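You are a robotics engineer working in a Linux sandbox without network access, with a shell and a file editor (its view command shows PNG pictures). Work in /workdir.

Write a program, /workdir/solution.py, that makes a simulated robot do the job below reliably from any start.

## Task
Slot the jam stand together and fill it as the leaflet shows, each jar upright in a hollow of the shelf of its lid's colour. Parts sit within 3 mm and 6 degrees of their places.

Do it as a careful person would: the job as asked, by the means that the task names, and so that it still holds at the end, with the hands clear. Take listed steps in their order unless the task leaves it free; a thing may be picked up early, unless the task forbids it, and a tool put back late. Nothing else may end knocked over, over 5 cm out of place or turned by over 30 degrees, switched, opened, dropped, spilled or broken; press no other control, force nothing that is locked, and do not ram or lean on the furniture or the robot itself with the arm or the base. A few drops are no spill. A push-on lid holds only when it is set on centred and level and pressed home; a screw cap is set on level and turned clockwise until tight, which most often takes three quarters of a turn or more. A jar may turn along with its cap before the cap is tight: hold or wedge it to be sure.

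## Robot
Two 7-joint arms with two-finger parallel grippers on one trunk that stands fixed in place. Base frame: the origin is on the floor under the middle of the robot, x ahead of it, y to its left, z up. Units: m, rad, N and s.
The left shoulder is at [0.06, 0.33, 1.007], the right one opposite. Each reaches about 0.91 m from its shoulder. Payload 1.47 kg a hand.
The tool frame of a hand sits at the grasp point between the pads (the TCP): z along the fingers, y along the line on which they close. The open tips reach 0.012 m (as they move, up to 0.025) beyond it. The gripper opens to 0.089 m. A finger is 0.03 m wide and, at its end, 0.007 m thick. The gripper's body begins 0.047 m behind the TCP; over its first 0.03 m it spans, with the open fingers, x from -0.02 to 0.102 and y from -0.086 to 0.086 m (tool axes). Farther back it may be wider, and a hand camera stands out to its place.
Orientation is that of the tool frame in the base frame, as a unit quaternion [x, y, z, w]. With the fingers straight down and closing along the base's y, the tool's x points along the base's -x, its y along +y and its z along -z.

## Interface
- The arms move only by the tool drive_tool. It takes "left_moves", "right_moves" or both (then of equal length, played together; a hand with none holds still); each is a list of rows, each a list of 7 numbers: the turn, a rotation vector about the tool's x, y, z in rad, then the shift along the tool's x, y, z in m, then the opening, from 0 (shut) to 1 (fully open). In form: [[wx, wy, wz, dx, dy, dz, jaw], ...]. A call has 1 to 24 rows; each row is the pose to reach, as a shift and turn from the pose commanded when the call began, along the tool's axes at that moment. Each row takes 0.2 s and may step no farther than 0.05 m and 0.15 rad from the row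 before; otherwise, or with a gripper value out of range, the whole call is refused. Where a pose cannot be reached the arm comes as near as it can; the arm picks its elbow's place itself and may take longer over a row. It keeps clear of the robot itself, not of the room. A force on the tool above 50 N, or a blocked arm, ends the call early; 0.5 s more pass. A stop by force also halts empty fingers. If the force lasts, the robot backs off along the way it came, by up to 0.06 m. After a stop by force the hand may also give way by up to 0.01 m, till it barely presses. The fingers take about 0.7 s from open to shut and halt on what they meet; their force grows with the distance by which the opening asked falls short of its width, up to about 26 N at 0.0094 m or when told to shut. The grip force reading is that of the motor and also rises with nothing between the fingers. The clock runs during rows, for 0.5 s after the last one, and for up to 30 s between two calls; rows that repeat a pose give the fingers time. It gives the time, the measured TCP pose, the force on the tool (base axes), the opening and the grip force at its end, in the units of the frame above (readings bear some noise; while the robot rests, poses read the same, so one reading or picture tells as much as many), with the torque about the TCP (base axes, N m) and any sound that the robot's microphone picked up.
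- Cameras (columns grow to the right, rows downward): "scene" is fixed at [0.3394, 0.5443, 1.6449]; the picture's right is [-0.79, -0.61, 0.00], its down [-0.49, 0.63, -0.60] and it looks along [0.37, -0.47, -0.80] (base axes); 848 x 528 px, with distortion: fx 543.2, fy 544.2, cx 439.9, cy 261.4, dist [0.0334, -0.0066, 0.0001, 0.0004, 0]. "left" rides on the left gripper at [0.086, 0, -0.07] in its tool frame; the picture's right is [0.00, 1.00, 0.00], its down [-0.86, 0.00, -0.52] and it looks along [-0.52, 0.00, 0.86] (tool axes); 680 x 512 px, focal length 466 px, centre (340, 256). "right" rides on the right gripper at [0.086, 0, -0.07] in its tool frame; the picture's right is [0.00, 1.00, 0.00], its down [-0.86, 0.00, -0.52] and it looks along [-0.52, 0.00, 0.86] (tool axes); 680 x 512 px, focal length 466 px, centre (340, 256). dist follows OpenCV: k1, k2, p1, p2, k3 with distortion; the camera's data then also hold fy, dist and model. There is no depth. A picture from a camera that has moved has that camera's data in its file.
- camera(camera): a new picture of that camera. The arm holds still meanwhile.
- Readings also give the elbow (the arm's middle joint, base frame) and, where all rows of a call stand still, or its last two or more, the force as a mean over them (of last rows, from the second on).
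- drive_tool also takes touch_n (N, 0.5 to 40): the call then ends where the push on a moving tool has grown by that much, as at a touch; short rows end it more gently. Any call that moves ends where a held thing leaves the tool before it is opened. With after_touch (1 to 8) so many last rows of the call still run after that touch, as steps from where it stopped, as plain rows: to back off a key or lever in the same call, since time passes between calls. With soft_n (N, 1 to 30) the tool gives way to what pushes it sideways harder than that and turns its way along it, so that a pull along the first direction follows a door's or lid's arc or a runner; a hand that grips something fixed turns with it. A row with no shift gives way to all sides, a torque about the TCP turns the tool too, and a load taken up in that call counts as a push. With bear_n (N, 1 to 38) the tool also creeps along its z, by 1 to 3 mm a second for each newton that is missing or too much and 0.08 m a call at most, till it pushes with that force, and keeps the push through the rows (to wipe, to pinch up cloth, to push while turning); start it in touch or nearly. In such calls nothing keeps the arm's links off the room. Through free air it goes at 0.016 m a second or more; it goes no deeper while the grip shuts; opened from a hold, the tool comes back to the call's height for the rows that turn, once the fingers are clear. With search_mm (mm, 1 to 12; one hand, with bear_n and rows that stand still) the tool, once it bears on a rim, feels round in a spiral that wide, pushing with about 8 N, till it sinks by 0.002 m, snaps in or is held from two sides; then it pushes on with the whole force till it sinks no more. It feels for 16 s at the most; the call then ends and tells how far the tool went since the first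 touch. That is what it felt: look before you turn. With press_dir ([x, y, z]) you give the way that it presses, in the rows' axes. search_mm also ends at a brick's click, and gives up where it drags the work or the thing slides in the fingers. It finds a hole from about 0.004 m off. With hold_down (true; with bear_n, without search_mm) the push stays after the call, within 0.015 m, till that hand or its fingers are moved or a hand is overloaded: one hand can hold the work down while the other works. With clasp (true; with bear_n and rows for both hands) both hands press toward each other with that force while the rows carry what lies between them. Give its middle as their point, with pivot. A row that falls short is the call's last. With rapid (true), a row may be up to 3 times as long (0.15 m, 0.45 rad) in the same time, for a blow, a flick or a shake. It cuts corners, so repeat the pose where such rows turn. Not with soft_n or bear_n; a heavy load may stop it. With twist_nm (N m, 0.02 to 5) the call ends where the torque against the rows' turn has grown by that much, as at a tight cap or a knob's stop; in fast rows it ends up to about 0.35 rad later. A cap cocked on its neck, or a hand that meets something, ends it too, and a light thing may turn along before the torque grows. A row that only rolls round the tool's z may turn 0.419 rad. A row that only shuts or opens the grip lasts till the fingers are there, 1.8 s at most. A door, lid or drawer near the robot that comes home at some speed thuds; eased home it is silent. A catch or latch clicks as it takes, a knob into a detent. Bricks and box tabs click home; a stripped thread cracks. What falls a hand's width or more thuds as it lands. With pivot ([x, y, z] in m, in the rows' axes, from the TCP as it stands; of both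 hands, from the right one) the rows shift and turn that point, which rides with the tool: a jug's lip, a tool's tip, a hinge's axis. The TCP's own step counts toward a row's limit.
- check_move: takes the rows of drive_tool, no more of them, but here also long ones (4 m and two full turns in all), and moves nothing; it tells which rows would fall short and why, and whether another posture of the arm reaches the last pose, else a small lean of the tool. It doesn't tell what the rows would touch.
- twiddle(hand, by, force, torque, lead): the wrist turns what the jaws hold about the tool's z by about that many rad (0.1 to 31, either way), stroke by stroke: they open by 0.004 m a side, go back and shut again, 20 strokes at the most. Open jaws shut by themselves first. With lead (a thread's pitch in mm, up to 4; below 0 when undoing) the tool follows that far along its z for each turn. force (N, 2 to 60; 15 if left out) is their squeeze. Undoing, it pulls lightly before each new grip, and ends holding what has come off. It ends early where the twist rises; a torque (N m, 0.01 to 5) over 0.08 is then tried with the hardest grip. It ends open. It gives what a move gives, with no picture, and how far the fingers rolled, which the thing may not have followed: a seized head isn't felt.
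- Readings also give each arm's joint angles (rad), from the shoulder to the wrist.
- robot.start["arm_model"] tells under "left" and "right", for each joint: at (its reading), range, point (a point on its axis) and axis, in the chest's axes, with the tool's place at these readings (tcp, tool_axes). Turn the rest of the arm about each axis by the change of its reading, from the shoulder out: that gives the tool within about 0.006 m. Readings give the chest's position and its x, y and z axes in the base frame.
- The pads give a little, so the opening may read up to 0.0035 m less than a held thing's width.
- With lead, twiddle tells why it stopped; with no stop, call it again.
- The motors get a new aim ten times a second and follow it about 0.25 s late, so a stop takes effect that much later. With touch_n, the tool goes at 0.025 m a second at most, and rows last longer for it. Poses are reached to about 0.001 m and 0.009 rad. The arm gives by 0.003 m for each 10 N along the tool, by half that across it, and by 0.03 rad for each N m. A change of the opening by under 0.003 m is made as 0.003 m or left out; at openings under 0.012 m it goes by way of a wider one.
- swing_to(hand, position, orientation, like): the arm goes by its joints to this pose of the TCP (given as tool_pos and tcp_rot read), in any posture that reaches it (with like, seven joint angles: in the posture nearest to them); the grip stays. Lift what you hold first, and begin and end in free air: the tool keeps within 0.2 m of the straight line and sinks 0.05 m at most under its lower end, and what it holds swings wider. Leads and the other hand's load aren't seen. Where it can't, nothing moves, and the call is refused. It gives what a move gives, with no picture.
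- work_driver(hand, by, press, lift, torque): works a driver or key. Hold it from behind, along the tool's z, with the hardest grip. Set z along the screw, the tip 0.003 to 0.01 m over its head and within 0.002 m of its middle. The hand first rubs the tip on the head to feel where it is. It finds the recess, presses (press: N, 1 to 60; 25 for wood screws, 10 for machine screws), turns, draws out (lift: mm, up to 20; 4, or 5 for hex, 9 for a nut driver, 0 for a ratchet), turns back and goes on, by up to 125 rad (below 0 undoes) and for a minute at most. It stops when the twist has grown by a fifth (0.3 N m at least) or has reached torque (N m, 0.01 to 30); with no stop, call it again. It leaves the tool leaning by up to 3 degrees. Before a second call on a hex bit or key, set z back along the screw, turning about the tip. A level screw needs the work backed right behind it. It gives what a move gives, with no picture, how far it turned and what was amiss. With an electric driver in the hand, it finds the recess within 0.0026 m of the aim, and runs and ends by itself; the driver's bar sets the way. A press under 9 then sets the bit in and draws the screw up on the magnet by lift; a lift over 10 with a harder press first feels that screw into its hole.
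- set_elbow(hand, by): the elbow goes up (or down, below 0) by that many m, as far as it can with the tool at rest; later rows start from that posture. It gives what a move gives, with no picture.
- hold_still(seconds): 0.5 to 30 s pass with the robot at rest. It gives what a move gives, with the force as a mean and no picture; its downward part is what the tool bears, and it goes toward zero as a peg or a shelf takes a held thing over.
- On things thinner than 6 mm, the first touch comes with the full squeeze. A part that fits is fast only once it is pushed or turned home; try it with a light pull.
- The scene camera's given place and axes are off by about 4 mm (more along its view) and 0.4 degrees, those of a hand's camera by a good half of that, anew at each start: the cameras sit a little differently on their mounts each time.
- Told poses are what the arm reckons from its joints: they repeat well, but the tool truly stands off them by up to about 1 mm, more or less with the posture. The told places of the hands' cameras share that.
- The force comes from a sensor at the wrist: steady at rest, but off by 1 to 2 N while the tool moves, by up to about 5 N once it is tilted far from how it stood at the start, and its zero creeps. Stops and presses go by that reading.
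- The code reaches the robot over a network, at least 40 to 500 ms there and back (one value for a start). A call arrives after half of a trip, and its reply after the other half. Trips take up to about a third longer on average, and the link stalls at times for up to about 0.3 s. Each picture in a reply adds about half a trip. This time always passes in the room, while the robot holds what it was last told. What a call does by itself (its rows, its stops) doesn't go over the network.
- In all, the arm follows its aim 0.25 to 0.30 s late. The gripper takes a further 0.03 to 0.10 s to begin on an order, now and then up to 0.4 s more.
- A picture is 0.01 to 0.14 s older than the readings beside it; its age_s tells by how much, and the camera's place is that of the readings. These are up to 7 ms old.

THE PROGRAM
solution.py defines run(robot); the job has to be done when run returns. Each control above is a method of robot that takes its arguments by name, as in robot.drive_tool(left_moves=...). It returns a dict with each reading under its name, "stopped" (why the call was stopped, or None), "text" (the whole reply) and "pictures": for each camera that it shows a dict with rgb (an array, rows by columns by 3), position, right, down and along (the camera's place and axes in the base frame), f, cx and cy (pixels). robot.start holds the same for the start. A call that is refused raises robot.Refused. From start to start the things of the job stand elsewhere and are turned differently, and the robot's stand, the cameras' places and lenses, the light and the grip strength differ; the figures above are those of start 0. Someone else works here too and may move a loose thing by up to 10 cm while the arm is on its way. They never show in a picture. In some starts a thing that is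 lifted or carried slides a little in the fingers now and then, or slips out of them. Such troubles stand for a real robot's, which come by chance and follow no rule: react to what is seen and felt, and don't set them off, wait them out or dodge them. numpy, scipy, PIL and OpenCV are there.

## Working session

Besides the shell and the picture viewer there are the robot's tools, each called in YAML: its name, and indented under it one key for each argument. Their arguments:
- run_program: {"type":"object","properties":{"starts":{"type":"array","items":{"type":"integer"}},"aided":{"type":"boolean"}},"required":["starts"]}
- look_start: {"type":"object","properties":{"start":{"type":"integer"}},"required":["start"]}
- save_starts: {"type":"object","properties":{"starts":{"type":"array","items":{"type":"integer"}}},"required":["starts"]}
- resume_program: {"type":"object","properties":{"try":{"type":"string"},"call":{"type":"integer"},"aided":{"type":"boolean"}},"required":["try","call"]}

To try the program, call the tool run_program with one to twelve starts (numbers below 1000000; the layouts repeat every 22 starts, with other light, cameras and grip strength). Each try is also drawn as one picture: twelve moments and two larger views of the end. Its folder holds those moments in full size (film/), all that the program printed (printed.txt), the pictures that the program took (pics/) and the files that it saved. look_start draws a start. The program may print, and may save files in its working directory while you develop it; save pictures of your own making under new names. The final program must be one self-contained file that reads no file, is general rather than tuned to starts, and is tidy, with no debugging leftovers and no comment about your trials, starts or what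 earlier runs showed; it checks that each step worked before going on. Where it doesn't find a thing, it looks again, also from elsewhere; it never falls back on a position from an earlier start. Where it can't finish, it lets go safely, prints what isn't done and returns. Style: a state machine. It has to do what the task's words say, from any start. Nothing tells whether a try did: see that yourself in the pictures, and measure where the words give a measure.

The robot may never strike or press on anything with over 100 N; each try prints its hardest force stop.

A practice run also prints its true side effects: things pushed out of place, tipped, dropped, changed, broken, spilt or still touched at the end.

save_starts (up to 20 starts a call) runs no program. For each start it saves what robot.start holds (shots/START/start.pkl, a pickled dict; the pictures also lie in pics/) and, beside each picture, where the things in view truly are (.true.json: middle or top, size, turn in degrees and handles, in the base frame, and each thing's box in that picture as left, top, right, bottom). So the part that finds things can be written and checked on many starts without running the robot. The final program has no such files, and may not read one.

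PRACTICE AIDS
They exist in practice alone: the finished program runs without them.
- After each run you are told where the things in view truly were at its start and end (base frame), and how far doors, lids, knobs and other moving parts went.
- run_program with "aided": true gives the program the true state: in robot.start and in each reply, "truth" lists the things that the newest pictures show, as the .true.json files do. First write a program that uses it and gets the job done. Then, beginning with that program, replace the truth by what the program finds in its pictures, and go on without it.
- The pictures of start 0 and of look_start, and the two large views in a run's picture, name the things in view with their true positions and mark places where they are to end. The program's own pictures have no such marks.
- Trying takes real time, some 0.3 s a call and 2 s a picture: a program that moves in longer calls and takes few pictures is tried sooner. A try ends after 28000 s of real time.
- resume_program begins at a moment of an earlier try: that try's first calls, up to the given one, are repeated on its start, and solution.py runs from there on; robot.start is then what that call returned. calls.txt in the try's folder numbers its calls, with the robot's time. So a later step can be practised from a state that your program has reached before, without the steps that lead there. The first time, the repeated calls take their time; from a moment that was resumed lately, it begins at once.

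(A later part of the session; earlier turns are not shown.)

```bash
cd /workdir && cat src/g_job.py
```

```text
# ---------------------------------------------------------------- choosing the next transfer

@dataclass
class Transfer:
    """One part's way to a seat or, without one, to a berth or to the other hand's `onward` transfer."""
    cost: float
    part: Part
    seat: Seat
    arm: Arm
    grasp: Grasp
    start: np.ndarray
    end: np.ndarray
    onward: "Transfer" = None
    in_hand: np.ndarray = None
    setbacks: int = 0


class Planner:
    def __init__(self, world, arms):
        self.world, self.arms = world, arms
        self.penalties = Counter()

    def holds(self, part, T):
        """(effort, way round) for each arm and grasp that can hold the part where it lies at T."""
        obstacles = self.world.solids(part)
        ways = {(arm, grasp): easiest(arm.kinematics, part.shape, T, grasp, obstacles)
                for arm in self.arms for grasp in GRASPS[part.shape]}
        return {key: way for key, way in ways.items() if way[0] < np.inf}

    def link(self, part, seat, picks, places):
        """The easiest transfer by a hold that is common to both ends, or None."""
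        return cheapest(Transfer(self.price(key, picks) + places[key][0], part, seat, *key, start, places[key][1])
                        for key, (_, start) in picks.items() if key in places)

    def price(self, key, holds):
        return key[1].cost + self.penalties[key] + holds[key][0]

    def stopovers(self, part, places):
        """The holds at each free berth, with the cost of going on from there added to their efforts."""
        world = self.world
        for berth in world.berths:
            if berth.shape is part.shape and part.shape.boxes.at(berth.pose).clearance(world.solids(part)) > 2 * MM:
                holds = self.holds(part, berth.pose)
                rest = self.link(part, None, holds, places)
                if rest:
                    yield {key: (effort + rest.cost + 0.5, T) for key, (effort, T) in holds.items()}

    def pass_on(self, part, picks, ends):
        """The easiest transfer in which one hand passes the part to the other for one of the ends, or None."""
        place = np.clip(self.world.foot.pose[:2, 3], (0.45, -0.12), (0.55, 0.12))
        gives = [Transfer(self.price(key, picks), part, None, *key, picks[key][1], None) for key in picks]
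        takes = [Transfer(self.price(key, holds), part, seat, *key, None, holds[key][1])
                 for seat, holds in ends for key in holds]
        pairs = [(give, take) for give in gives for take in takes if give.arm is not take.arm
                 and not (give.grasp.in_hollow or take.grasp.in_hollow)]

        def meetings():
            for give, take in sorted(pairs, key=lambda pair: pair[0].cost + pair[1].cost)[:1500]:
                for way in ways_round(np.eye(4), min(SYMMETRY[part.shape], 4)):
                    if leave_room((give.grasp, take.grasp), way):
                        strain, T = meeting((give.arm.kinematics, take.arm.kinematics),
                                            (give.grasp.tool, way @ take.grasp.tool), place)
                        if T is not None:
                            yield replace(give, cost=give.cost + take.cost + strain + 1.5, end=T,
                                          onward=replace(take, start=T @ way))

        return cheapest(itertools.islice(meetings(), 12))

    def way_to(self, seat, part, picks, places):
        """The first leg of a part's easiest way: straight, by way of a berth, or through the other hand."""
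        ends = [(seat, places), *((None, holds) for holds in self.stopovers(part, places))]
        best = cheapest(self.link(part, end, picks, holds) for end, holds in ends)
        return best if best and best.cost < 4 else cheapest([best, self.pass_on(part, picks, ends)])

    def transfer_of(self, parts, seats):
        """The easiest transfer of one of the parts toward the hardest of the seats, or None."""
        picks = {part: self.holds(part, part.pose) for part in parts}
        options = []
        for seat in seats if parts else ():
            places = self.holds(parts[0], self.world.goal(seat))
            best = cheapest(self.link(part, seat, picks[part], places) for part in parts)
            if not best or best.cost > 2:
                best = cheapest(self.way_to(seat, part, picks[part], places) for part in parts)
            options.append(best)
        return max(filter(None, options), key=lambda transfer: transfer.cost, default=None)

    def next_transfer(self):
        """A transfer for the leaflet's next step; a fallen part goes before the others."""
        seats, parts = self.world.next_step()
        strays = [part for part in parts if np.dot(gap(part.pose, resting(part.shape, part.pose)), (1, 0.1)) > 8 * MM]
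        return self.transfer_of(strays, seats) or self.transfer_of([p for p in parts if p not in strays], seats)


def cheapest(transfers):
    return min(filter(None, transfers), key=lambda transfer: transfer.cost, default=None)


# ---------------------------------------------------------------- the job

class State(Enum):
    SURVEY = auto()
    SEEK = auto()
    PLAN = auto()
    APPROACH = auto()
    GRASP = auto()
    HAND_OVER = auto()
    CARRY = auto()
    SEAT = auto()
    RELEASE = auto()
    CHECK = auto()
    INSPECT = auto()
    PRESS = auto()
    RECOVER = auto()
    FINISH = auto()
    END = auto()


STATIONS = [("right", [(0.50, -0.42), (0.70, -0.15)]), ("left", [(0.50, 0.30), (0.72, 0.15)]),
            ("left", [(0.66, 0.42), (0.40, 0.10)]), ("right", [(0.40, -0.20), (0.62, -0.55)])]
VANTAGES = sorted(itertools.product(*2 * [np.arange(-5, 6) * 0.04], (0, 0.04, 0.08)),
                  key=lambda offset: np.linalg.norm(offset) + offset[2])
SIDE_VIEWS = np.array([(-0.03, -0.18, 0.31), (-0.17, 0, 0.31), (-0.03, 0.18, 0.31)])
TIPS_CLEAR = {SIDE: 0.06, SHELF: 0.022, JAR: 0.042}
HELD_DOUBT = {SIDE: spread(0.1, 0.1, 0.3, 0.2), SHELF: spread(0.6, 0.6, 0.7, 0.7), JAR: spread(0.25, 0.25, 0.5, 0.4)}
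PASSED_DOUBT = spread(1, 1, 2, 2)
SLIDING = np.diag([0.3 * DEG, 6 * DEG, 0.3 * DEG, 4 * MM, 0.3 * MM, 4 * MM])
PROBES = np.vstack([[0, 0], [0, 0], polygon(0, 0, 1.0, 4), polygon(0, 0, 1.8, 6)]) * MM
HOME_PUSHES = {SIDE: [(8, 0.8 * MM), (14, 2.5 * MM)], SHELF: [(8, 0.8 * MM), (13, 1.4 * MM)], JAR: [(6, 2.2 * MM)]}
MOST_SETBACKS = 10
MOST_PUSHES = 3


class Job:
    """The state machine: each state is a method that returns the next one, or raises a Setback."""

    def __init__(self, robot):
        self.arms = {hand: Arm(robot, hand) for hand in ("left", "right")}
        self.arm = self.arms["right"]
        self.world = World()
        self.planner = Planner(self.world, self.arms.values())
        self.transfer = None
        self.places = []
        self.inspected = False
        self.setbacks, self.pushed = Counter(), Counter()

    def run(self):
        state = State.SURVEY
        while state is not State.END:
            try:
                state = getattr(self, state.name.lower())()
            except Setback as trouble:
                print(f"{state.name}: {trouble}")
                state = State.RECOVER if self.may_try_again() else State.FINISH

    def may_try_again(self, weight=1):
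        progress = len(self.world.stand())
        self.setbacks[progress] += weight
        return self.setbacks[progress] < MOST_SETBACKS

    # -- moving about and looking

    def body(self, arm):
        """The hand with its load, in the tool's frame, and all that they must keep clear of."""
        load = [part for part in self.world.parts if part.held and arm is self.transfer.arm]
        boxes = [part.shape.boxes.at(self.transfer.in_hand) for part in load]
        return Boxes.join([gripper_boxes(max(arm.opening, arm.width)), *boxes]), self.world.solids(*load)

    def travel(self, arm, goal):
        """Take a hand and its load to a pose, once the other arm is out of the way."""
        for other in self.arms.values():
            if other is not arm and goal is not arm.rest and other.distance(other.rest) > 0.03:
                self.travel(other, other.rest)
        self.arm = arm
        high = max(arm.aim[2, 3], goal[2, 3]) > SWING_HEIGHT + 0.02
        if arm.grip is None and (high or arm.twisted() and arm.distance(goal) > 0.12):
            arm.swing_over(goal)
        arm.drive(route(arm.kinematics, arm.aim, goal, *self.body(arm)))

    def look_down(self, arm, target, offsets, headings=(0.0,)):
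        views = []
        for offset, heading in itertools.product(offsets, headings):
            tool = viewpoint(arm.kinematics, np.array(target), offset, heading, self.world.backdrop())
            if tool is not None:
                arm.opening = FULL_OPENING
                self.travel(arm, tool)
                views.append(arm.look())
        return views

    def look_round(self, target):
        """Close pictures of a place from three sides, by the nearer arm."""
        arm = min(self.arms.values(), key=lambda arm: np.linalg.norm(target - arm.kinematics.shoulder))
        return self.look_down(arm, target, SIDE_VIEWS @ self.world.outward().T)

    def look_at(self, arm, near, *groups):
        """A picture from the pose nearest to `near` from which each group of parts can be measured in all directions."""
        body, obstacles = self.body(arm)
        obstacles = Boxes.join([obstacles, self.world.backdrop()])
        near = arm.kinematics.within_reach(near)
        best, firmest = near, 0
        for tool in (moved(near, offset) for offset in VANTAGES):
            if arm.kinematics.best(tool) and body.at(tool).clearance(obstacles) > 0.015:
                self.follow(tool)
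                firm = min(self.world.firmness(arm.outlook(tool), group) for group in groups)
                if firm > firmest + 3:
                    best, firmest = tool, firm
                if firmest > 20:
                    break
        self.travel(arm, best)
        arm.settle()
        self.follow(arm.pose)
        return arm.look()

    def follow(self, tool):
        if self.transfer and self.transfer.part.held:
            self.transfer.part.pose = tool @ self.transfer.in_hand

    def calibrate_camera(self, arm, views):
        """Correct a camera's mount by its pictures of the flat parts."""
        marks = [part for part in self.world.parts if part.shape in (FOOT, SHELF)]
        for part in marks:
            part.pose = resting(part.shape, part.pose)
        for _ in range(2):
            fits = [(view, part, refit([view], part.shape, part.pose, spread(1, 5, 10, 10), self.world.solids(part)))
                    for view in views for part in marks]
            sightings = [(view, part, seen) for view, part, seen in fits if seen.support > 0.76 and seen.count > 120]
            if len({view for view, _, _ in sightings}) < 3:
                return
            arm.mount, arm.calibrated = calibrate(sightings), True
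            for view, part, seen in sightings:
                part.pose = resting(part.shape, view.told @ arm.mount @ inverse(view.camera) @ seen.pose)
            for view in views:
                view.mount = arm.mount

    def start_seeking(self):
        """List the places to search: where a part was lost or its like lie, then farther and farther off."""
        world = self.world
        leads = sorted(world.lost[::-1] + world.parts, key=lambda part: not world.lacks(part.shape))
        first, *known = (part.pose[:2, 3] for part in leads)
        self.places = []
        for place in [first, *sorted(known, key=lambda xy: np.linalg.norm(xy - first)), *polygon(*first, 0.25, 6)]:
            place = np.append(np.clip(place, *WORK_AREA + [[0.1], [-0.1]]), TABLE_Z + 0.03)
            if all(np.linalg.norm(place - other) > 0.14 for other in self.places):
                self.places.append(place)
        return State.SEEK

    # -- finding the parts

    def survey(self):
        """Look over the table with each hand's camera, calibrate it, and find the parts."""
        world = self.world
        for hand, places in STATIONS:
            arm = self.arms[hand]
            if arm.calibrated:
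                continue
            views = [view for place in places for view in self.look_down(arm, (*place, TABLE_Z), [0.53 * UP])]
            for view in views:
                world.discover_resting([view], WORK_AREA, (FOOT, SHELF), spread(0.3, 2, 4, 5))
            marks = [part.pose[:3, 3] for part in world.parts if part.shape in (FOOT, SHELF)]
            if marks:
                nearest = min(marks, key=lambda mark: np.linalg.norm(mark - arm.kinematics.shoulder))
                views += self.look_down(arm, nearest, [0.33 * UP], (-1.3, 0.0, 1.3))
                self.calibrate_camera(arm, views)
            if arm.calibrated:
                world.discover_resting(views, WORK_AREA)
        require(all(arm.calibrated for arm in self.arms.values()), "too little is seen to calibrate the cameras")
        return self.start_seeking() if world.missing() else State.PLAN

    def seek(self):
        """Look closely at one place for the parts that are missing, however they lie."""
        world, place = self.world, self.places.pop(0)
        views = self.look_round(place)
        if views:
            self.take_stock(views, place)
        return State.SEEK if world.missing() and self.places else State.PLAN

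    def take_stock(self, views, place):
        """What is lost is sought first, as it may hide others; then whatever else turns out to be gone."""
        world, area = self.world, around(place, 0.2)
        world.discover_anyhow(views, area)
        lost = world.missing()
        world.review(views)
        if world.missing() != lost:
            world.discover_anyhow(views, area)
        world.fill_seats()

    def plan(self):
        world = self.world
        self.transfer = None
        if not world.foot:
            return State.FINISH
        world.berths = world.berths or [copy.copy(part) for part in world.parts]
        complete = all(seat.part for seat in world.seats)
        if not self.inspected and (complete or self.faults()):
            return State.INSPECT
        if complete:
            return State.FINISH
        self.transfer = self.planner.next_transfer()
        if self.transfer:
            return State.APPROACH if self.transfer.seat or self.may_try_again() else State.FINISH
        for part in world.next_step()[1]:
            world.forget(part)
        return self.start_seeking() if self.may_try_again(4) else State.FINISH

    # -- taking a part

    def grasp_pose(self, off=0.0):
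        move = self.transfer
        move.part.pose = nearest_way(move.part.shape, move.part.pose, move.start)
        tool = move.part.pose @ move.grasp.tool
        return moved(tool, off * way_out(tool))

    def approach(self):
        """Measure the part from above it, and once more with the fingers just over it."""
        arm, part = self.transfer.arm, self.transfer.part
        arm.opening = self.transfer.grasp.opening
        view = self.look_at(arm, self.grasp_pose(0.11), [part])
        require(self.world.sees(view, part, spread(0.1, 1, 3, 0.4)), f"the {part} is not where it was")
        require(colour_of([view], part.shape, part.pose) in (part.colour, None), f"this is no {part}")
        self.travel(arm, arm.kinematics.within_reach(self.grasp_pose(TIPS_CLEAR[part.shape])))
        require(self.world.sees(arm.look(), part, spread(0.05, 0.1, 0.5, 0.2)), f"the {part} is not where it was")
        return State.GRASP

    def grasp(self):
        move = self.transfer
        arm, part, grasp = move.arm, move.part, move.grasp
        tool = self.grasp_pose()
        advance = (tip_reach(grasp.width) - tip_reach(grasp.opening)) * -tool[2, 2]
        arm.drive([self.grasp_pose(0.02), self.grasp_pose(-advance - 3 * MM) if grasp.in_hollow else tool], touch_n=3)
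        require(arm.pose[2, 3] - tool[2, 3] < 2 * MM, f"the fingers met something above the {part}")
        if grasp.in_hollow:
            arm.shift((advance + 0.8 * MM) * UP)
        require(arm.close_on(grasp), f"the fingers did not close on the {part}")
        self.world.sees(arm.look(), part, spread(0.05, 0.2, 0.7, 0.2))
        move.start, move.in_hand, part.held = part.pose, inverse(arm.pose) @ part.pose, True
        arm.shift(0.02 * UP, pace=0.005)
        return State.HAND_OVER if move.onward else State.CARRY

    def hand_over(self):
        """Turn a fallen part the right way up by passing it to the other hand."""
        give, take = self.transfer, self.transfer.onward
        part, idle = give.part, take
        give.arm.rise(SWING_HEIGHT - give.arm.aim[2, 3])
        require(give.arm.holding(), "the part left the fingers")
        try:
            take.arm.set_opening(take.grasp.opening)
            require(give.arm.swing_over(give.end @ inverse(give.in_hand))
                    and take.arm.swing_over(backed(take.start @ take.grasp.tool, STAND_BACK)), "the hands can't meet")
            part.pose = nearest_way(part.shape, give.arm.pose @ give.in_hand, take.start)
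            for back in (0.07, 0.0):
                view = take.arm.look()
                view.screens = Boxes.join([view.screens, gripper_boxes(give.arm.width).grown(3 * MM).at(give.arm.pose)])
                require(give.arm.holding() and self.world.sees(view, part, PASSED_DOUBT, starts=30),
                        f"the {part} is not seen in the fingers")
                take.arm.drive([backed(part.pose @ take.grasp.tool, back)], touch_n=5)
            require(take.arm.distance(part.pose @ take.grasp.tool) < 4 * MM and take.arm.close_on(take.grasp),
                    f"the other hand got no hold of the {part}")
            take.start, take.in_hand = take.end, inverse(take.arm.pose) @ part.pose
            self.transfer, self.arm, idle = take, take.arm, give
        finally:
            idle.arm.set_opening(idle.grasp.opening)
            idle.arm.drive([backed(idle.arm.aim, STAND_BACK)], pace=0.015)
            idle.arm.swing_over(idle.arm.rest)
            self.arm.swing_over(self.transfer.start @ self.transfer.grasp.tool)
        return State.CARRY

    # -- putting it in

    def check_load(self, view):
        """Measure how the part sits in the fingers, where it may have slid."""
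        move, world = self.transfer, self.world
        arm, part = move.arm, move.part
        self.follow(arm.pose)
        slid = adjoint(moved(arm.pose, -part.pose[:3, 3])) @ SLIDING
        require(world.sees(view, part, HELD_DOUBT[part.shape])
                or world.sees(view, part, slid, starts=40, reaches=(14, 8, 5, 3, 2, 2)),
                f"the {part} is not seen in the fingers")
        move.in_hand = inverse(arm.pose) @ part.pose

    def seat_pose(self, off=0.0):
        """The tool's pose with the part home, or above that; there a shelf keeps off the step behind it."""
        move = self.transfer
        shift = off * UP
        if move.seat:
            move.end = nearest_way(move.part.shape, self.world.goal(move.seat), move.end)
            if off and move.part.shape is SHELF:
                shift -= 5 * MM * self.world.foot.pose[:3, 1]
        return moved(move.end @ inverse(move.in_hand), shift)

    def carry(self):
        """Bring the part over its place, and measure both there with the same camera."""
        move, world = self.transfer, self.world
        view = self.look_at(move.arm, self.seat_pose(0.06), world.stand() if move.seat else [move.part])
        self.check_load(view)
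        if move.seat:
            require(world.locate_stand([view]), "the stand is not where it was")
            for bearer in world.bearers(move.seat):
                world.sees(view, bearer.part, spread(0.05, 0.1, 0.4, 0.2))
        self.travel(move.arm, self.seat_pose(DEPTH[move.part.shape] + 12 * MM))
        return State.SEAT

    def seat(self):
        """Lower the part lightly till it goes in, feeling round where it meets the rim, then push it home."""
        move = self.transfer
        arm, depth = move.arm, DEPTH[move.part.shape]

        def lower(force, slack):
            if arm.pose[2, 3] - home[2, 3] > slack:
                arm.drive([moved(home, -20 * MM * UP)], pace=3 * MM, touch_n=force)
            return arm.pose[2, 3] - home[2, 3] <= slack

        for probe in PROBES:
            arm.drive([self.seat_pose(depth + 4 * MM)], touch_n=3)
            self.check_load(arm.look())
            home = moved(self.seat_pose(), (*probe, 0))
            arm.drive([moved(home, (depth + 3 * MM) * UP)], pace=3 * MM)
            if lower(3, depth - 3 * MM) or lower(5, depth - 3 * MM):
                break
            arm.drive([moved(home, (depth + 4 * MM) * UP)])
        else:
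            raise Setback(f"the {move.part} does not go in")
        for force, slack in HOME_PUSHES[move.part.shape]:
            lower(force, slack)
        return State.RELEASE

    def release(self):
        move = self.transfer
        arm, part = move.arm, move.part
        part.pose, part.held, self.inspected = move.end, False, False
        arm.set_opening(move.grasp.opening)
        arm.shift(0.02 * way_out(arm.aim), pace=0.007)
        arm.rise(0.09)
        return State.CHECK

    def check(self):
        move, world = self.transfer, self.world
        view = self.look_at(move.arm, move.arm.aim, [move.part], world.stand() if move.seat else [move.part])
        require(not move.seat or world.locate_stand([view]), "the stand is not where it was")
        require(world.sees(view, move.part, spread(0.5, 0.5, 1, 1)), f"the {move.part} is not where it was put")
        world.fill_seats()
        require(not move.seat or move.seat.part, f"the {move.part} does not sit in its place")
        self.planner.penalties.clear()
        return State.INSPECT if move.seat and move.seat.shape is SHELF else State.PLAN

    # -- truing up

    def faults(self):
        return [fault for fault in self.world.faults() if self.pushed[fault[1:]] < MOST_PUSHES]

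    def inspect(self):
        """Measure the stand and each part in it from three sides."""
        world = self.world
        middle = apply(world.foot.pose, 0.06 * UP)
        lost = world.missing()
        self.take_stock(self.look_round(middle), middle)
        if world.missing() - lost:
            return self.start_seeking() if self.may_try_again() else State.FINISH
        self.inspected = True
        return State.PRESS if self.faults() else State.PLAN

    def press(self):
        """Push the spot that is farthest off toward its place with the shut fingers."""
        world = self.world
        distance, seat, push = max(self.faults(), key=lambda fault: fault[0])
        self.pushed[seat, push] += 1
        ways = [(effort(arm.kinematics, seat.part.pose @ tool, 0.0, world.solids()) + tool[2, 2], arm, tool)
                for arm in self.arms.values() for tool in push.tools]
        cost, arm, tool = min(ways, key=lambda way: way[0])
        if cost == np.inf:
            return State.PRESS if self.faults() else State.PLAN
        arm.opening = 0.0
        view = self.look_at(arm, moved(seat.part.pose @ tool, 0.08 * UP), world.stand())
        require(world.locate_stand([view]), "the stand is not where it was")
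        ready, way = seat.part.pose @ tool, seat.part.pose[:3, :3] @ push.way
        self.travel(arm, moved(ready, 0.025 * UP))
        arm.drive([ready], touch_n=3)
        require(arm.pose[2, 3] - ready[2, 3] < 2 * MM, f"the fingers met something above the {seat.part}")
        arm.shift((PUSH_GAP + distance + push.beyond) * way, pace=3 * MM, touch_n=push.force)
        arm.drive([ready], pace=5 * MM)
        arm.rise(0.08)
        return State.INSPECT

    # -- setbacks and the end

    def withdraw(self):
        """Set down whatever the hand still has, and lift it clear."""
        arm = self.arm
        arm.set_opening(arm.opening)
        if arm.width > arm.opening + 4 * MM:
            arm.shift((TABLE_Z - arm.aim[2, 3]) * UP, touch_n=3)
            arm.set_opening(min(arm.width + 12 * MM, FULL_OPENING))
        for part in self.world.parts:
            part.held = False
        arm.rise(min(0.08, SWING_HEIGHT - arm.aim[2, 3]))

    def recover(self):
        """With the part still in hand, try once more and then take it back; else go and look for it."""
        move, arm = self.transfer, self.arm
        self.inspected = False
        if move:
            move.setbacks += 1
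            self.planner.penalties[move.arm, move.grasp] += 0.4
            self.follow(move.arm.pose)
            if arm.holding() and move.setbacks < 4:
                if move.setbacks > 1:
                    move.seat, move.onward, move.end = None, None, move.start
                return State.HAND_OVER if move.onward else State.CARRY
        self.withdraw()
        self.transfer = None
        if move:
            self.world.forget(move.part)
            return self.start_seeking()
        if not all(arm.calibrated for arm in self.arms.values()):
            return State.SURVEY
        return State.SEEK if self.places and self.world.missing() else State.PLAN

    def finish(self):
        try:
            self.withdraw()
            for arm in self.arms.values():
                if arm.distance(arm.rest) > 0.03:
                    self.travel(arm, arm.rest)
        except Setback as trouble:
            print(f"Not done: the hands could not be parked, as {trouble}.")
        empty = [str(Part(seat.shape, seat.colour, None)) for seat in self.world.seats if seat.part is None]
        askew = {str(seat.part) for distance, seat, _ in self.world.faults() if distance > 3 * MM}
        if empty:
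            print("Not done: still to be put in:", ", ".join(empty))
        if askew:
            print("Not done: more than 3 mm off:", ", ".join(askew))
        if not empty and not askew:
            print("The stand is built and filled.")
        return State.END


def run(robot):
    Job(robot).run()
```

```bash
cd /workdir && cat src/d_plan.py src/e_arm.py
```

```text
# ---------------------------------------------------------------- grasps

@dataclass(eq=False)
class Grasp:
    tool: np.ndarray        # the TCP in the part's frame
    opening: float          # to come down and to let go
    width: float            # what the shut gripper should read
    cost: float
    in_hollow: bool = False


def dipped(x, y, depth, width, heading, lean):
    """The TCP at which the pads dip `depth` under a top face, evenly about x, y (millimetres)."""
    axes, way, lean = hand_down(heading, lean), np.copysign(1, lean), abs(lean)
    ahead = min(30 * np.cos(lean), depth / max(np.tan(lean), 1e-3))
    behind = depth * np.tan(lean)
    corner = apply(level(x, y, -depth, heading), (way * (behind - ahead) / 2, 0, 0)) * MM
    return pose(corner + axes @ (way * 15 * MM, 0, -tip_reach(width * MM)), axes)


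def side_grasps():
    """Across the thickness, best deep down and near the middle; else by the ends of the middle tab."""
    for way, lean, y, depth in itertools.product((-1, 1), (0, 15, 30, 45, 60), (-60, -25, 8, 35, 60), (20, 30, 40)):
        axes = hand_down(way * np.pi / 2, lean * DEG)
        z = max(z for colour, z in STEP_Z.items() if y > STEP_Y[colour] - 31) - depth
        tool = pose(np.array([0, y, z + 8]) * MM - (tip_reach(9 * MM) - 8 * MM) * axes[:, 2], axes)
        if z > 15 and hand_boxes(20 * MM).at(tool).clearance(SIDE.boxes) > 5 * MM:
            cost = ((y - 10) / 60) ** 2 + ((lean - 20) / 60) ** 2 + (40 - depth) / 60 + 0.1 * (way > 0)
            yield Grasp(tool, 20 * MM, 9 * MM, cost)
    for heading, lean in itertools.product((0, np.pi), np.array([15, 30, 45]) * DEG):
        axes = hand_down(heading, lean)
        tips = (STEP_Z["orange"] + 1.2 + 4.5 * np.tan(lean)) * MM * UP
        yield Grasp(pose(tips - tip_reach(22 * MM) * axes[:, 2], axes), 30 * MM, 22 * MM, 0.8 + lean ** 2)


def fallen_side_grasps():
    """From either face: by the top step, aslant so that it can be stood up, or from edge to edge."""
    for way in (-1, 1):
        face = pose((way * 4.5 * MM, 0, 0), np.array([(0, 0, 1), (0, -way, 0), (way, 0, 0)]).T)
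        for heading, lean in ((np.pi, 60), (np.pi, 45), (np.pi, 30), (np.pi, 15), (0, -25), (0, -15)):
            tool = face @ dipped(82 if lean != 60 else 84, -way * 61, 7, 61, heading, lean * DEG)
            yield Grasp(tool, 69 * MM, 61 * MM, 1.5 + ((45 - abs(lean)) / 40) ** 2)
        for heading, lean in itertools.product((-np.pi / 2, np.pi / 2), np.array([0, 20, 40]) * DEG):
            for z, y, width, cost in ((40, 0, 80, 1.0), (32.5, -28, 65, 1.3), (20, -61, 64, 2.0)):
                tool = face @ dipped(z, -way * y, 7, width, heading, lean)
                if pad_boxes((width + 8) * MM).at(tool).clearance(SIDE.boxes) > MM:
                    yield Grasp(tool, (width + 8) * MM, width * MM, cost + lean ** 2)


def shelf_grasps():
    """Across the width; else from one outer hollow to the other, or by the wall in front of a hollow."""
    for heading, lean in itertools.product((0, np.pi), np.array([0, 20, 30, 45]) * DEG):
        for x in (-58, -29, 0, 29, 58):
            yield Grasp(dipped(x, 0, 8.5, 58, heading, lean), 70 * MM, 58 * MM, (x / 70) ** 2 + 0.5 * lean ** 2)
        wall = 10 if lean else 16
        pinches = [(x, wall / 2 - 29, wall, heading, (1.5 + lean if lean else 0.4) + (x / 50) ** 2) for x in HOLLOW_X]
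        if lean:
            pinches.append((0, 0, 79, heading + np.pi / 2, 0.3 + 2 * (lean - 0.6) ** 2))
        for x, y, width, way, cost in pinches:
            yield Grasp(dipped(x, y, 5.2, width, way, lean), min(width + 12, 86) * MM, width * MM, cost, True)


def fallen_shelf_grasps():
    """Across the width from underneath, or across the thickness from a long edge."""
    long_edge = pose((0, 29 * MM, -SHELF_THICKNESS / 2 * MM), turn((-np.pi / 2, 0, 0)))
    for x, heading, lean in itertools.product((-70, -30, 30, 70), (0, np.pi), np.array([0, 25, 45]) * DEG):
        cost = (x / 70) ** 2 + 0.5 * lean ** 2
        yield Grasp(SHELF_UNDERSIDE @ dipped(x, 0, 8.5, 58, heading, lean), 70 * MM, 58 * MM, cost)
        yield Grasp(long_edge @ dipped(x, 0, 20, 10, heading, lean), 22 * MM, 10 * MM, cost + 0.5)


def round_jar(depth, lean, beyond):
    """The TCP with the tips that far beyond the point of a jar's axis at a depth (millimetres, degrees)."""
    axes = hand_down(0, lean * DEG)
    return pose(-depth * MM * UP - (tip_reach(38 * MM) - beyond * MM) * axes[:, 2], axes)


def jar_grasps():
    """By the lid; a fallen jar by the glass, or from end to end."""
    for lean in (10, 20, 30, 40, 50):
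        yield Grasp(round_jar(12, lean, 12), 47 * MM, 37.5 * MM, ((lean - 20) / 50) ** 2)
    for lean in (90, 110, 130, 180, 200, 220, 270, 290, 310):
        yield Grasp(round_jar(27, lean, 6), 47 * MM, 37.5 * MM, 1 + lean % 90 / 100)
    for roll in (-np.pi / 2, np.pi / 2):
        yield Grasp(round_jar(JAR_HEIGHT / 2, 90, 6) @ level(0, 0, 0, roll), 51 * MM, JAR_HEIGHT * MM, 2)


GRASPS = {SIDE: [*side_grasps(), *fallen_side_grasps()], SHELF: [*shelf_grasps(), *fallen_shelf_grasps()],
          JAR: list(jar_grasps())}
SYMMETRY = {FOOT: 1, SIDE: 1, SHELF: 2, JAR: 24}


@dataclass(eq=False)
class Push:
    """A way to move one spot of a seated part with the shut fingers; all in the part's frame."""
    spot: np.ndarray
    way: np.ndarray
    tools: list             # TCP poses that stand off by PUSH_GAP
    force: float
    beyond: float           # how much farther than its place the spot is driven


PUSH_GAP = 3 * MM


def pushes(tops, sunk, half_length):
    """Down on the top spots, which may be sunk, and sideways level with the first of them (millimetres)."""
    def tools(x, y, z, depth, headings):
        return [level(0, 0, z * MM) @ dipped(x, y, depth, 0, heading * DEG, lean * DEG)
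                for heading in headings for lean in (0, 20, 40)]

    off = PUSH_GAP / MM
    for x, y, z in tops:
        yield Push(np.array([x, y, z]) * MM, -UP, tools(x, y, z + sunk + off, sunk, range(0, 360, 45)), 22, 0.03)
    _, y, z = tops[0]
    for way in (-1, 1):
        sideways = tools(-way * (half_length + 7 + off), y, z, 8, (-90, 90))
        yield Push(np.array([0, y, z]) * MM, np.array([way, 0, 0]), sideways, 10, 0.2 * MM)


PUSHES = {SIDE: list(pushes([(0, STEP_Y[c], STEP_Z[c] + STEM + CROWN) for c in ("purple", "red")], 0.5, 4.5)),
          SHELF: list(pushes([(x, 0, 0) for x in HOLLOW_X[::2]], HOLLOW_DEPTH, 110))}


def way_out(tool):
    """The steepest direction along the pads: the way to come and go without brushing what they grip."""
    way = UP - tool[2, 1] * tool[:3, 1]
    return way / np.linalg.norm(way)


def effort(kinematics, tool, opening, obstacles):
    """How hard and how tight it is to come down to a tool pose; infinite where it can't be done."""
    if tool[2, 2] > -0.2 or abs(wrap(heading_of(tool) - kinematics.bearing(tool[:3, 3]))) > 2.6:
        return np.inf
    low, high = kinematics.best(tool), kinematics.best(moved(tool, 0.025 * UP))
    if low is None or high is None:
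        return np.inf
    strain, _, elbow, wrist = low
    hand = gripper_boxes(opening)
    room = min(hand.at(moved(tool, rise * way_out(tool))).clearance(obstacles, 8 * MM) for rise in (0, 0.025, 0.06))
    arm = Boxes.join([rod(elbow, wrist, 0.05), rod(wrist, apply(tool, (0, 0, -0.2)), 0.05)])
    if room < 0.8 * MM or arm.clearance(obstacles) < 5 * MM:
        return np.inf
    return max(strain, high[0]) + 1.5 * MM / room + 2 * tool[2, 1] ** 2


def ways_round(T, count):
    return [T @ level(0, 0, 0, 2 * np.pi * k / count) for k in range(count)]


def easiest(kinematics, shape, T, grasp, obstacles):
    """(effort, pose) for the easiest of the ways round in which a shape can be taken to lie at T."""
    ways = ways_round(T, SYMMETRY[shape])
    return min(((effort(kinematics, P @ grasp.tool, grasp.opening, obstacles), P) for P in ways),
               key=lambda way: way[0])


SWING_HEIGHT = 1.1
STAND_BACK = 0.11


def backed(tool, distance):
    return tool @ pose((0, 0, -distance))


def leave_room(grasps, way):
    """Whether two hands can hold a part at once, the second that way round, and each can draw back from it."""
    a, b = (gripper_boxes(grasp.opening) for grasp in grasps)
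    return all(a.at(backed(grasps[0].tool, p)).clearance(b.at(way @ backed(grasps[1].tool, q))) > 7 * MM
               for p, q in ((0, 0), (0.03, 0), (0, 0.03), (0.07, 0), (0, 0.07)))


def meeting(arms, tools, place):
    """(strain, pose) for a part that two arms hold over a place, from their own sides, by tools in its frame."""
    across = UP[[0, 2, 1]] * np.sign(arms[1].shoulder[1])
    facing = Rotation.align_vectors([across], [tools[0][:3, 2] - tools[1][:3, 2]])[0].as_matrix()
    best = np.inf, None
    for roll in np.arange(0, 360, 15) * DEG:
        T = pose((*place, SWING_HEIGHT + 0.06), turn(roll * across) @ facing) @ pose(-(tools[0] + tools[1])[:3, 3] / 2)
        stops = [(arm, T @ backed(tool, back)) for arm, tool in zip(arms, tools) for back in (0, STAND_BACK)]
        postures = [arm.best(stop) if stop[2, 3] > SWING_HEIGHT else None for arm, stop in stops]
        if all(postures):
            best = min(best, (sum(posture[0] for posture in postures) / 2, T), key=lambda way: way[0])
    return best


# ---------------------------------------------------------------- routes

def route(kinematics, start, goal, body, obstacles):
    """Poses that lead up, across and down, as low as leaves the body room; the wrist never winds up."""
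    ends = start, goal
    away = [wrap(heading_of(T) - kinematics.bearing(T[:3, 3])) for T in ends]
    leans = [pose(axes=turn(-heading_of(T) * UP) @ T[:3, :3]) for T in ends]

    def on_the_way(share, z):
        place = np.append(start[:2, 3] + share * (goal[:2, 3] - start[:2, 3]), z)
        heading = kinematics.bearing(place) + away[0] + share * (away[1] - away[0])
        return kinematics.within_reach(level(*place, heading) @ blend(*leans, share))

    count = 2 + int(np.linalg.norm(goal[:2, 3] - start[:2, 3]) / 0.02 + abs(away[1] - away[0]) / 0.15)
    for height in max(start[2, 3], goal[2, 3]) + np.arange(0, 0.2, 0.015):
        across = [on_the_way(share, height) for share in np.linspace(0, 1, count)]
        if all(body.at(T).clearance(obstacles, 0.015) >= 0.015 for T in across):
            break
    up = [on_the_way(0, z) for z in np.arange(start[2, 3] + 0.02, height, 0.02)]
    down = [on_the_way(1, z) for z in np.arange(height - 0.02, goal[2, 3], -0.02)]
    return [*up, across[0], *across, across[-1], *down, goal]


CAMERA_PLACE = np.array([0.085, 0.0, -0.07])
CAMERA_PITCH = 31 * DEG


def viewpoint(kinematics, target, offset, heading, obstacles):
    """A tool pose from which the camera looks at the target, from as near that offset as there is room."""
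    bearing = kinematics.bearing(target)
    for back in sorted(np.arange(-0.2, 0.6, 0.04), key=abs):
        sight = offset - apply(level(0, 0, 0, bearing), (back, 0, 0))
        slant = Rotation.from_quat([*np.cross(UP, sight), np.linalg.norm(sight) + sight[2]]).as_matrix()
        axes = slant @ hand_down(bearing + heading, CAMERA_PITCH)
        tool = pose(target + sight - axes @ CAMERA_PLACE, axes)
        posture = kinematics.best(tool)
        if posture and posture[0] < 0.6 and gripper_boxes(FULL_OPENING).at(tool).clearance(obstacles) > 0.02:
            return tool
    return None


# ---------------------------------------------------------------- one arm

SQUEEZE = 10 * MM


class Setback(Exception):
    """A step has not worked out."""


def require(condition, trouble):
    if not condition:
        raise Setback(trouble)


class Arm:
    """Drives one arm and keeps its readings; `aim` is the pose last commanded, `grip` the width of its load."""

    def __init__(self, robot, hand):
        self.robot, self.hand = robot, hand
        self.kinematics = Kinematics(robot.start["arm_model"][hand], np.array(robot.start["chest position"]))
        side = np.sign(self.kinematics.shoulder[1])
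        self.rest = pose((0.33, 0.58 * side, 1.15), hand_down(0.7 * side))
        self.mount, self.calibrated = np.eye(4), False
        self.note(robot.start)
        self.aim, self.opening, self.grip = self.pose, FULL_OPENING, None
        self.first_view = View(robot.start["pictures"][hand])
        self.camera_place = inverse(self.pose) @ self.first_view.told

    def note(self, reply):
        place, quaternion, self.width, self.joints = (
            reply[f"{self.hand}_{name}"] for name in ("tool_pos", "tcp_rot", "gripper_width", "joint angles"))
        self.pose = pose(place, Rotation.from_quat(quaternion).as_matrix())

    def holding(self):
        return self.grip is not None and abs(self.width - self.grip) < 4 * MM

    def drive(self, waypoints, pace=0.04, **touch):
        """Move through the poses, or only up to a touch where one is asked for."""
        path = []
        for A, B in zip([self.aim, *waypoints], waypoints):
            distance, angle = gap(A, B)
            count = int(max(distance / pace, angle / 0.14)) + 1
            path += [blend(A, B, (k + 1) / count) for k in range(count)]
        for first in range(0, len(path), 24):
            leg = path[first:first + 24]
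            rows = [[*twist_of(inverse(self.aim) @ T).tolist(), self.opening / FULL_OPENING] for T in leg]
            reply = self.robot.drive_tool(**{f"{self.hand}_moves": rows}, **touch)
            self.note(reply)
            passed = (blend(A, B, k / 50) for A, B in zip([self.aim, *leg], leg) for k in range(51))
            self.aim = min(passed, key=self.distance) if reply["stopped"] else leg[-1]
            if self.distance(self.aim) > 8 * MM:
                self.aim = self.pose
                require(reply["stopped"], "the arm fell short")
            require(self.grip is None or self.holding(), "the part left the fingers")
            if reply["stopped"]:
                require(touch, "the move was stopped")
                return

    def distance(self, T):
        return np.dot(gap(T, self.pose), (1, 0.1))

    def shift(self, vector, **options):
        self.drive([moved(self.aim, vector)], **options)

    def rise(self, height):
        """Go up by that much, or as far as the arm can."""
        steps = np.linspace(0, height, 2 + int(height / 0.03))[1:] if height > 0 else []
        with contextlib.suppress(Setback):
            self.drive([self.kinematics.within_reach(moved(self.aim, step * UP)) for step in steps])

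    def close_on(self, grasp):
        """Shut the fingers; where they don't find the grasp's width, open them again and return False."""
        self.set_opening(max(grasp.width - SQUEEZE, 0.0))
        self.grip = grasp.width
        if not self.holding():
            self.set_opening(grasp.opening)
        return self.holding()

    def set_opening(self, opening):
        self.opening, self.grip = opening, None
        self.drive([self.aim, self.aim])

    def swing(self, T, joints):
        """Go by the joints to a pose that is given in absolute terms; False if the robot refuses."""
        try:
            self.note(self.robot.swing_to(hand=self.hand, position=T[:3, 3].tolist(), like=list(map(float, joints)),
                                          orientation=Rotation.from_matrix(T[:3, :3]).as_quat().tolist()))
        except self.robot.Refused:
            return False
        self.aim = T if self.distance(T) < 8 * MM else self.pose
        return True

    def swing_over(self, goal):
        """Rise and go by the joints to a high goal, or to high above a low one, in the posture that suits it."""
        above = self.kinematics.within_reach(moved(goal, max(SWING_HEIGHT - goal[2, 3], 0) * UP))
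        posture = self.kinematics.best(goal) or self.kinematics.best(above)
        self.rise(SWING_HEIGHT - self.aim[2, 3])
        return posture and self.pose[2, 3] > SWING_HEIGHT - 0.04 and self.swing(above, posture[1])

    def settle(self):
        """Command the aim anew, so that no error of relative moves remains."""
        self.swing(self.aim, self.joints)

    def twisted(self):
        posture = self.kinematics.best(self.aim)
        return posture is None or abs(posture[1] - self.joints).max() > 1.6

    def outlook(self, tool, picture=None):
        """The camera's view from a tool pose; without a picture it only tells what would show."""
        view = copy.copy(self.first_view) if picture is None else View(picture)
        if picture is None:
            view.told = tool @ self.camera_place
        view.mount, view.screens = self.mount, gripper_boxes(self.width, camera=False).grown(2 * MM).at(tool)
        return view

    def look(self):
        return self.outlook(self.pose, self.robot.camera(camera=self.hand)["pictures"][self.hand])
```

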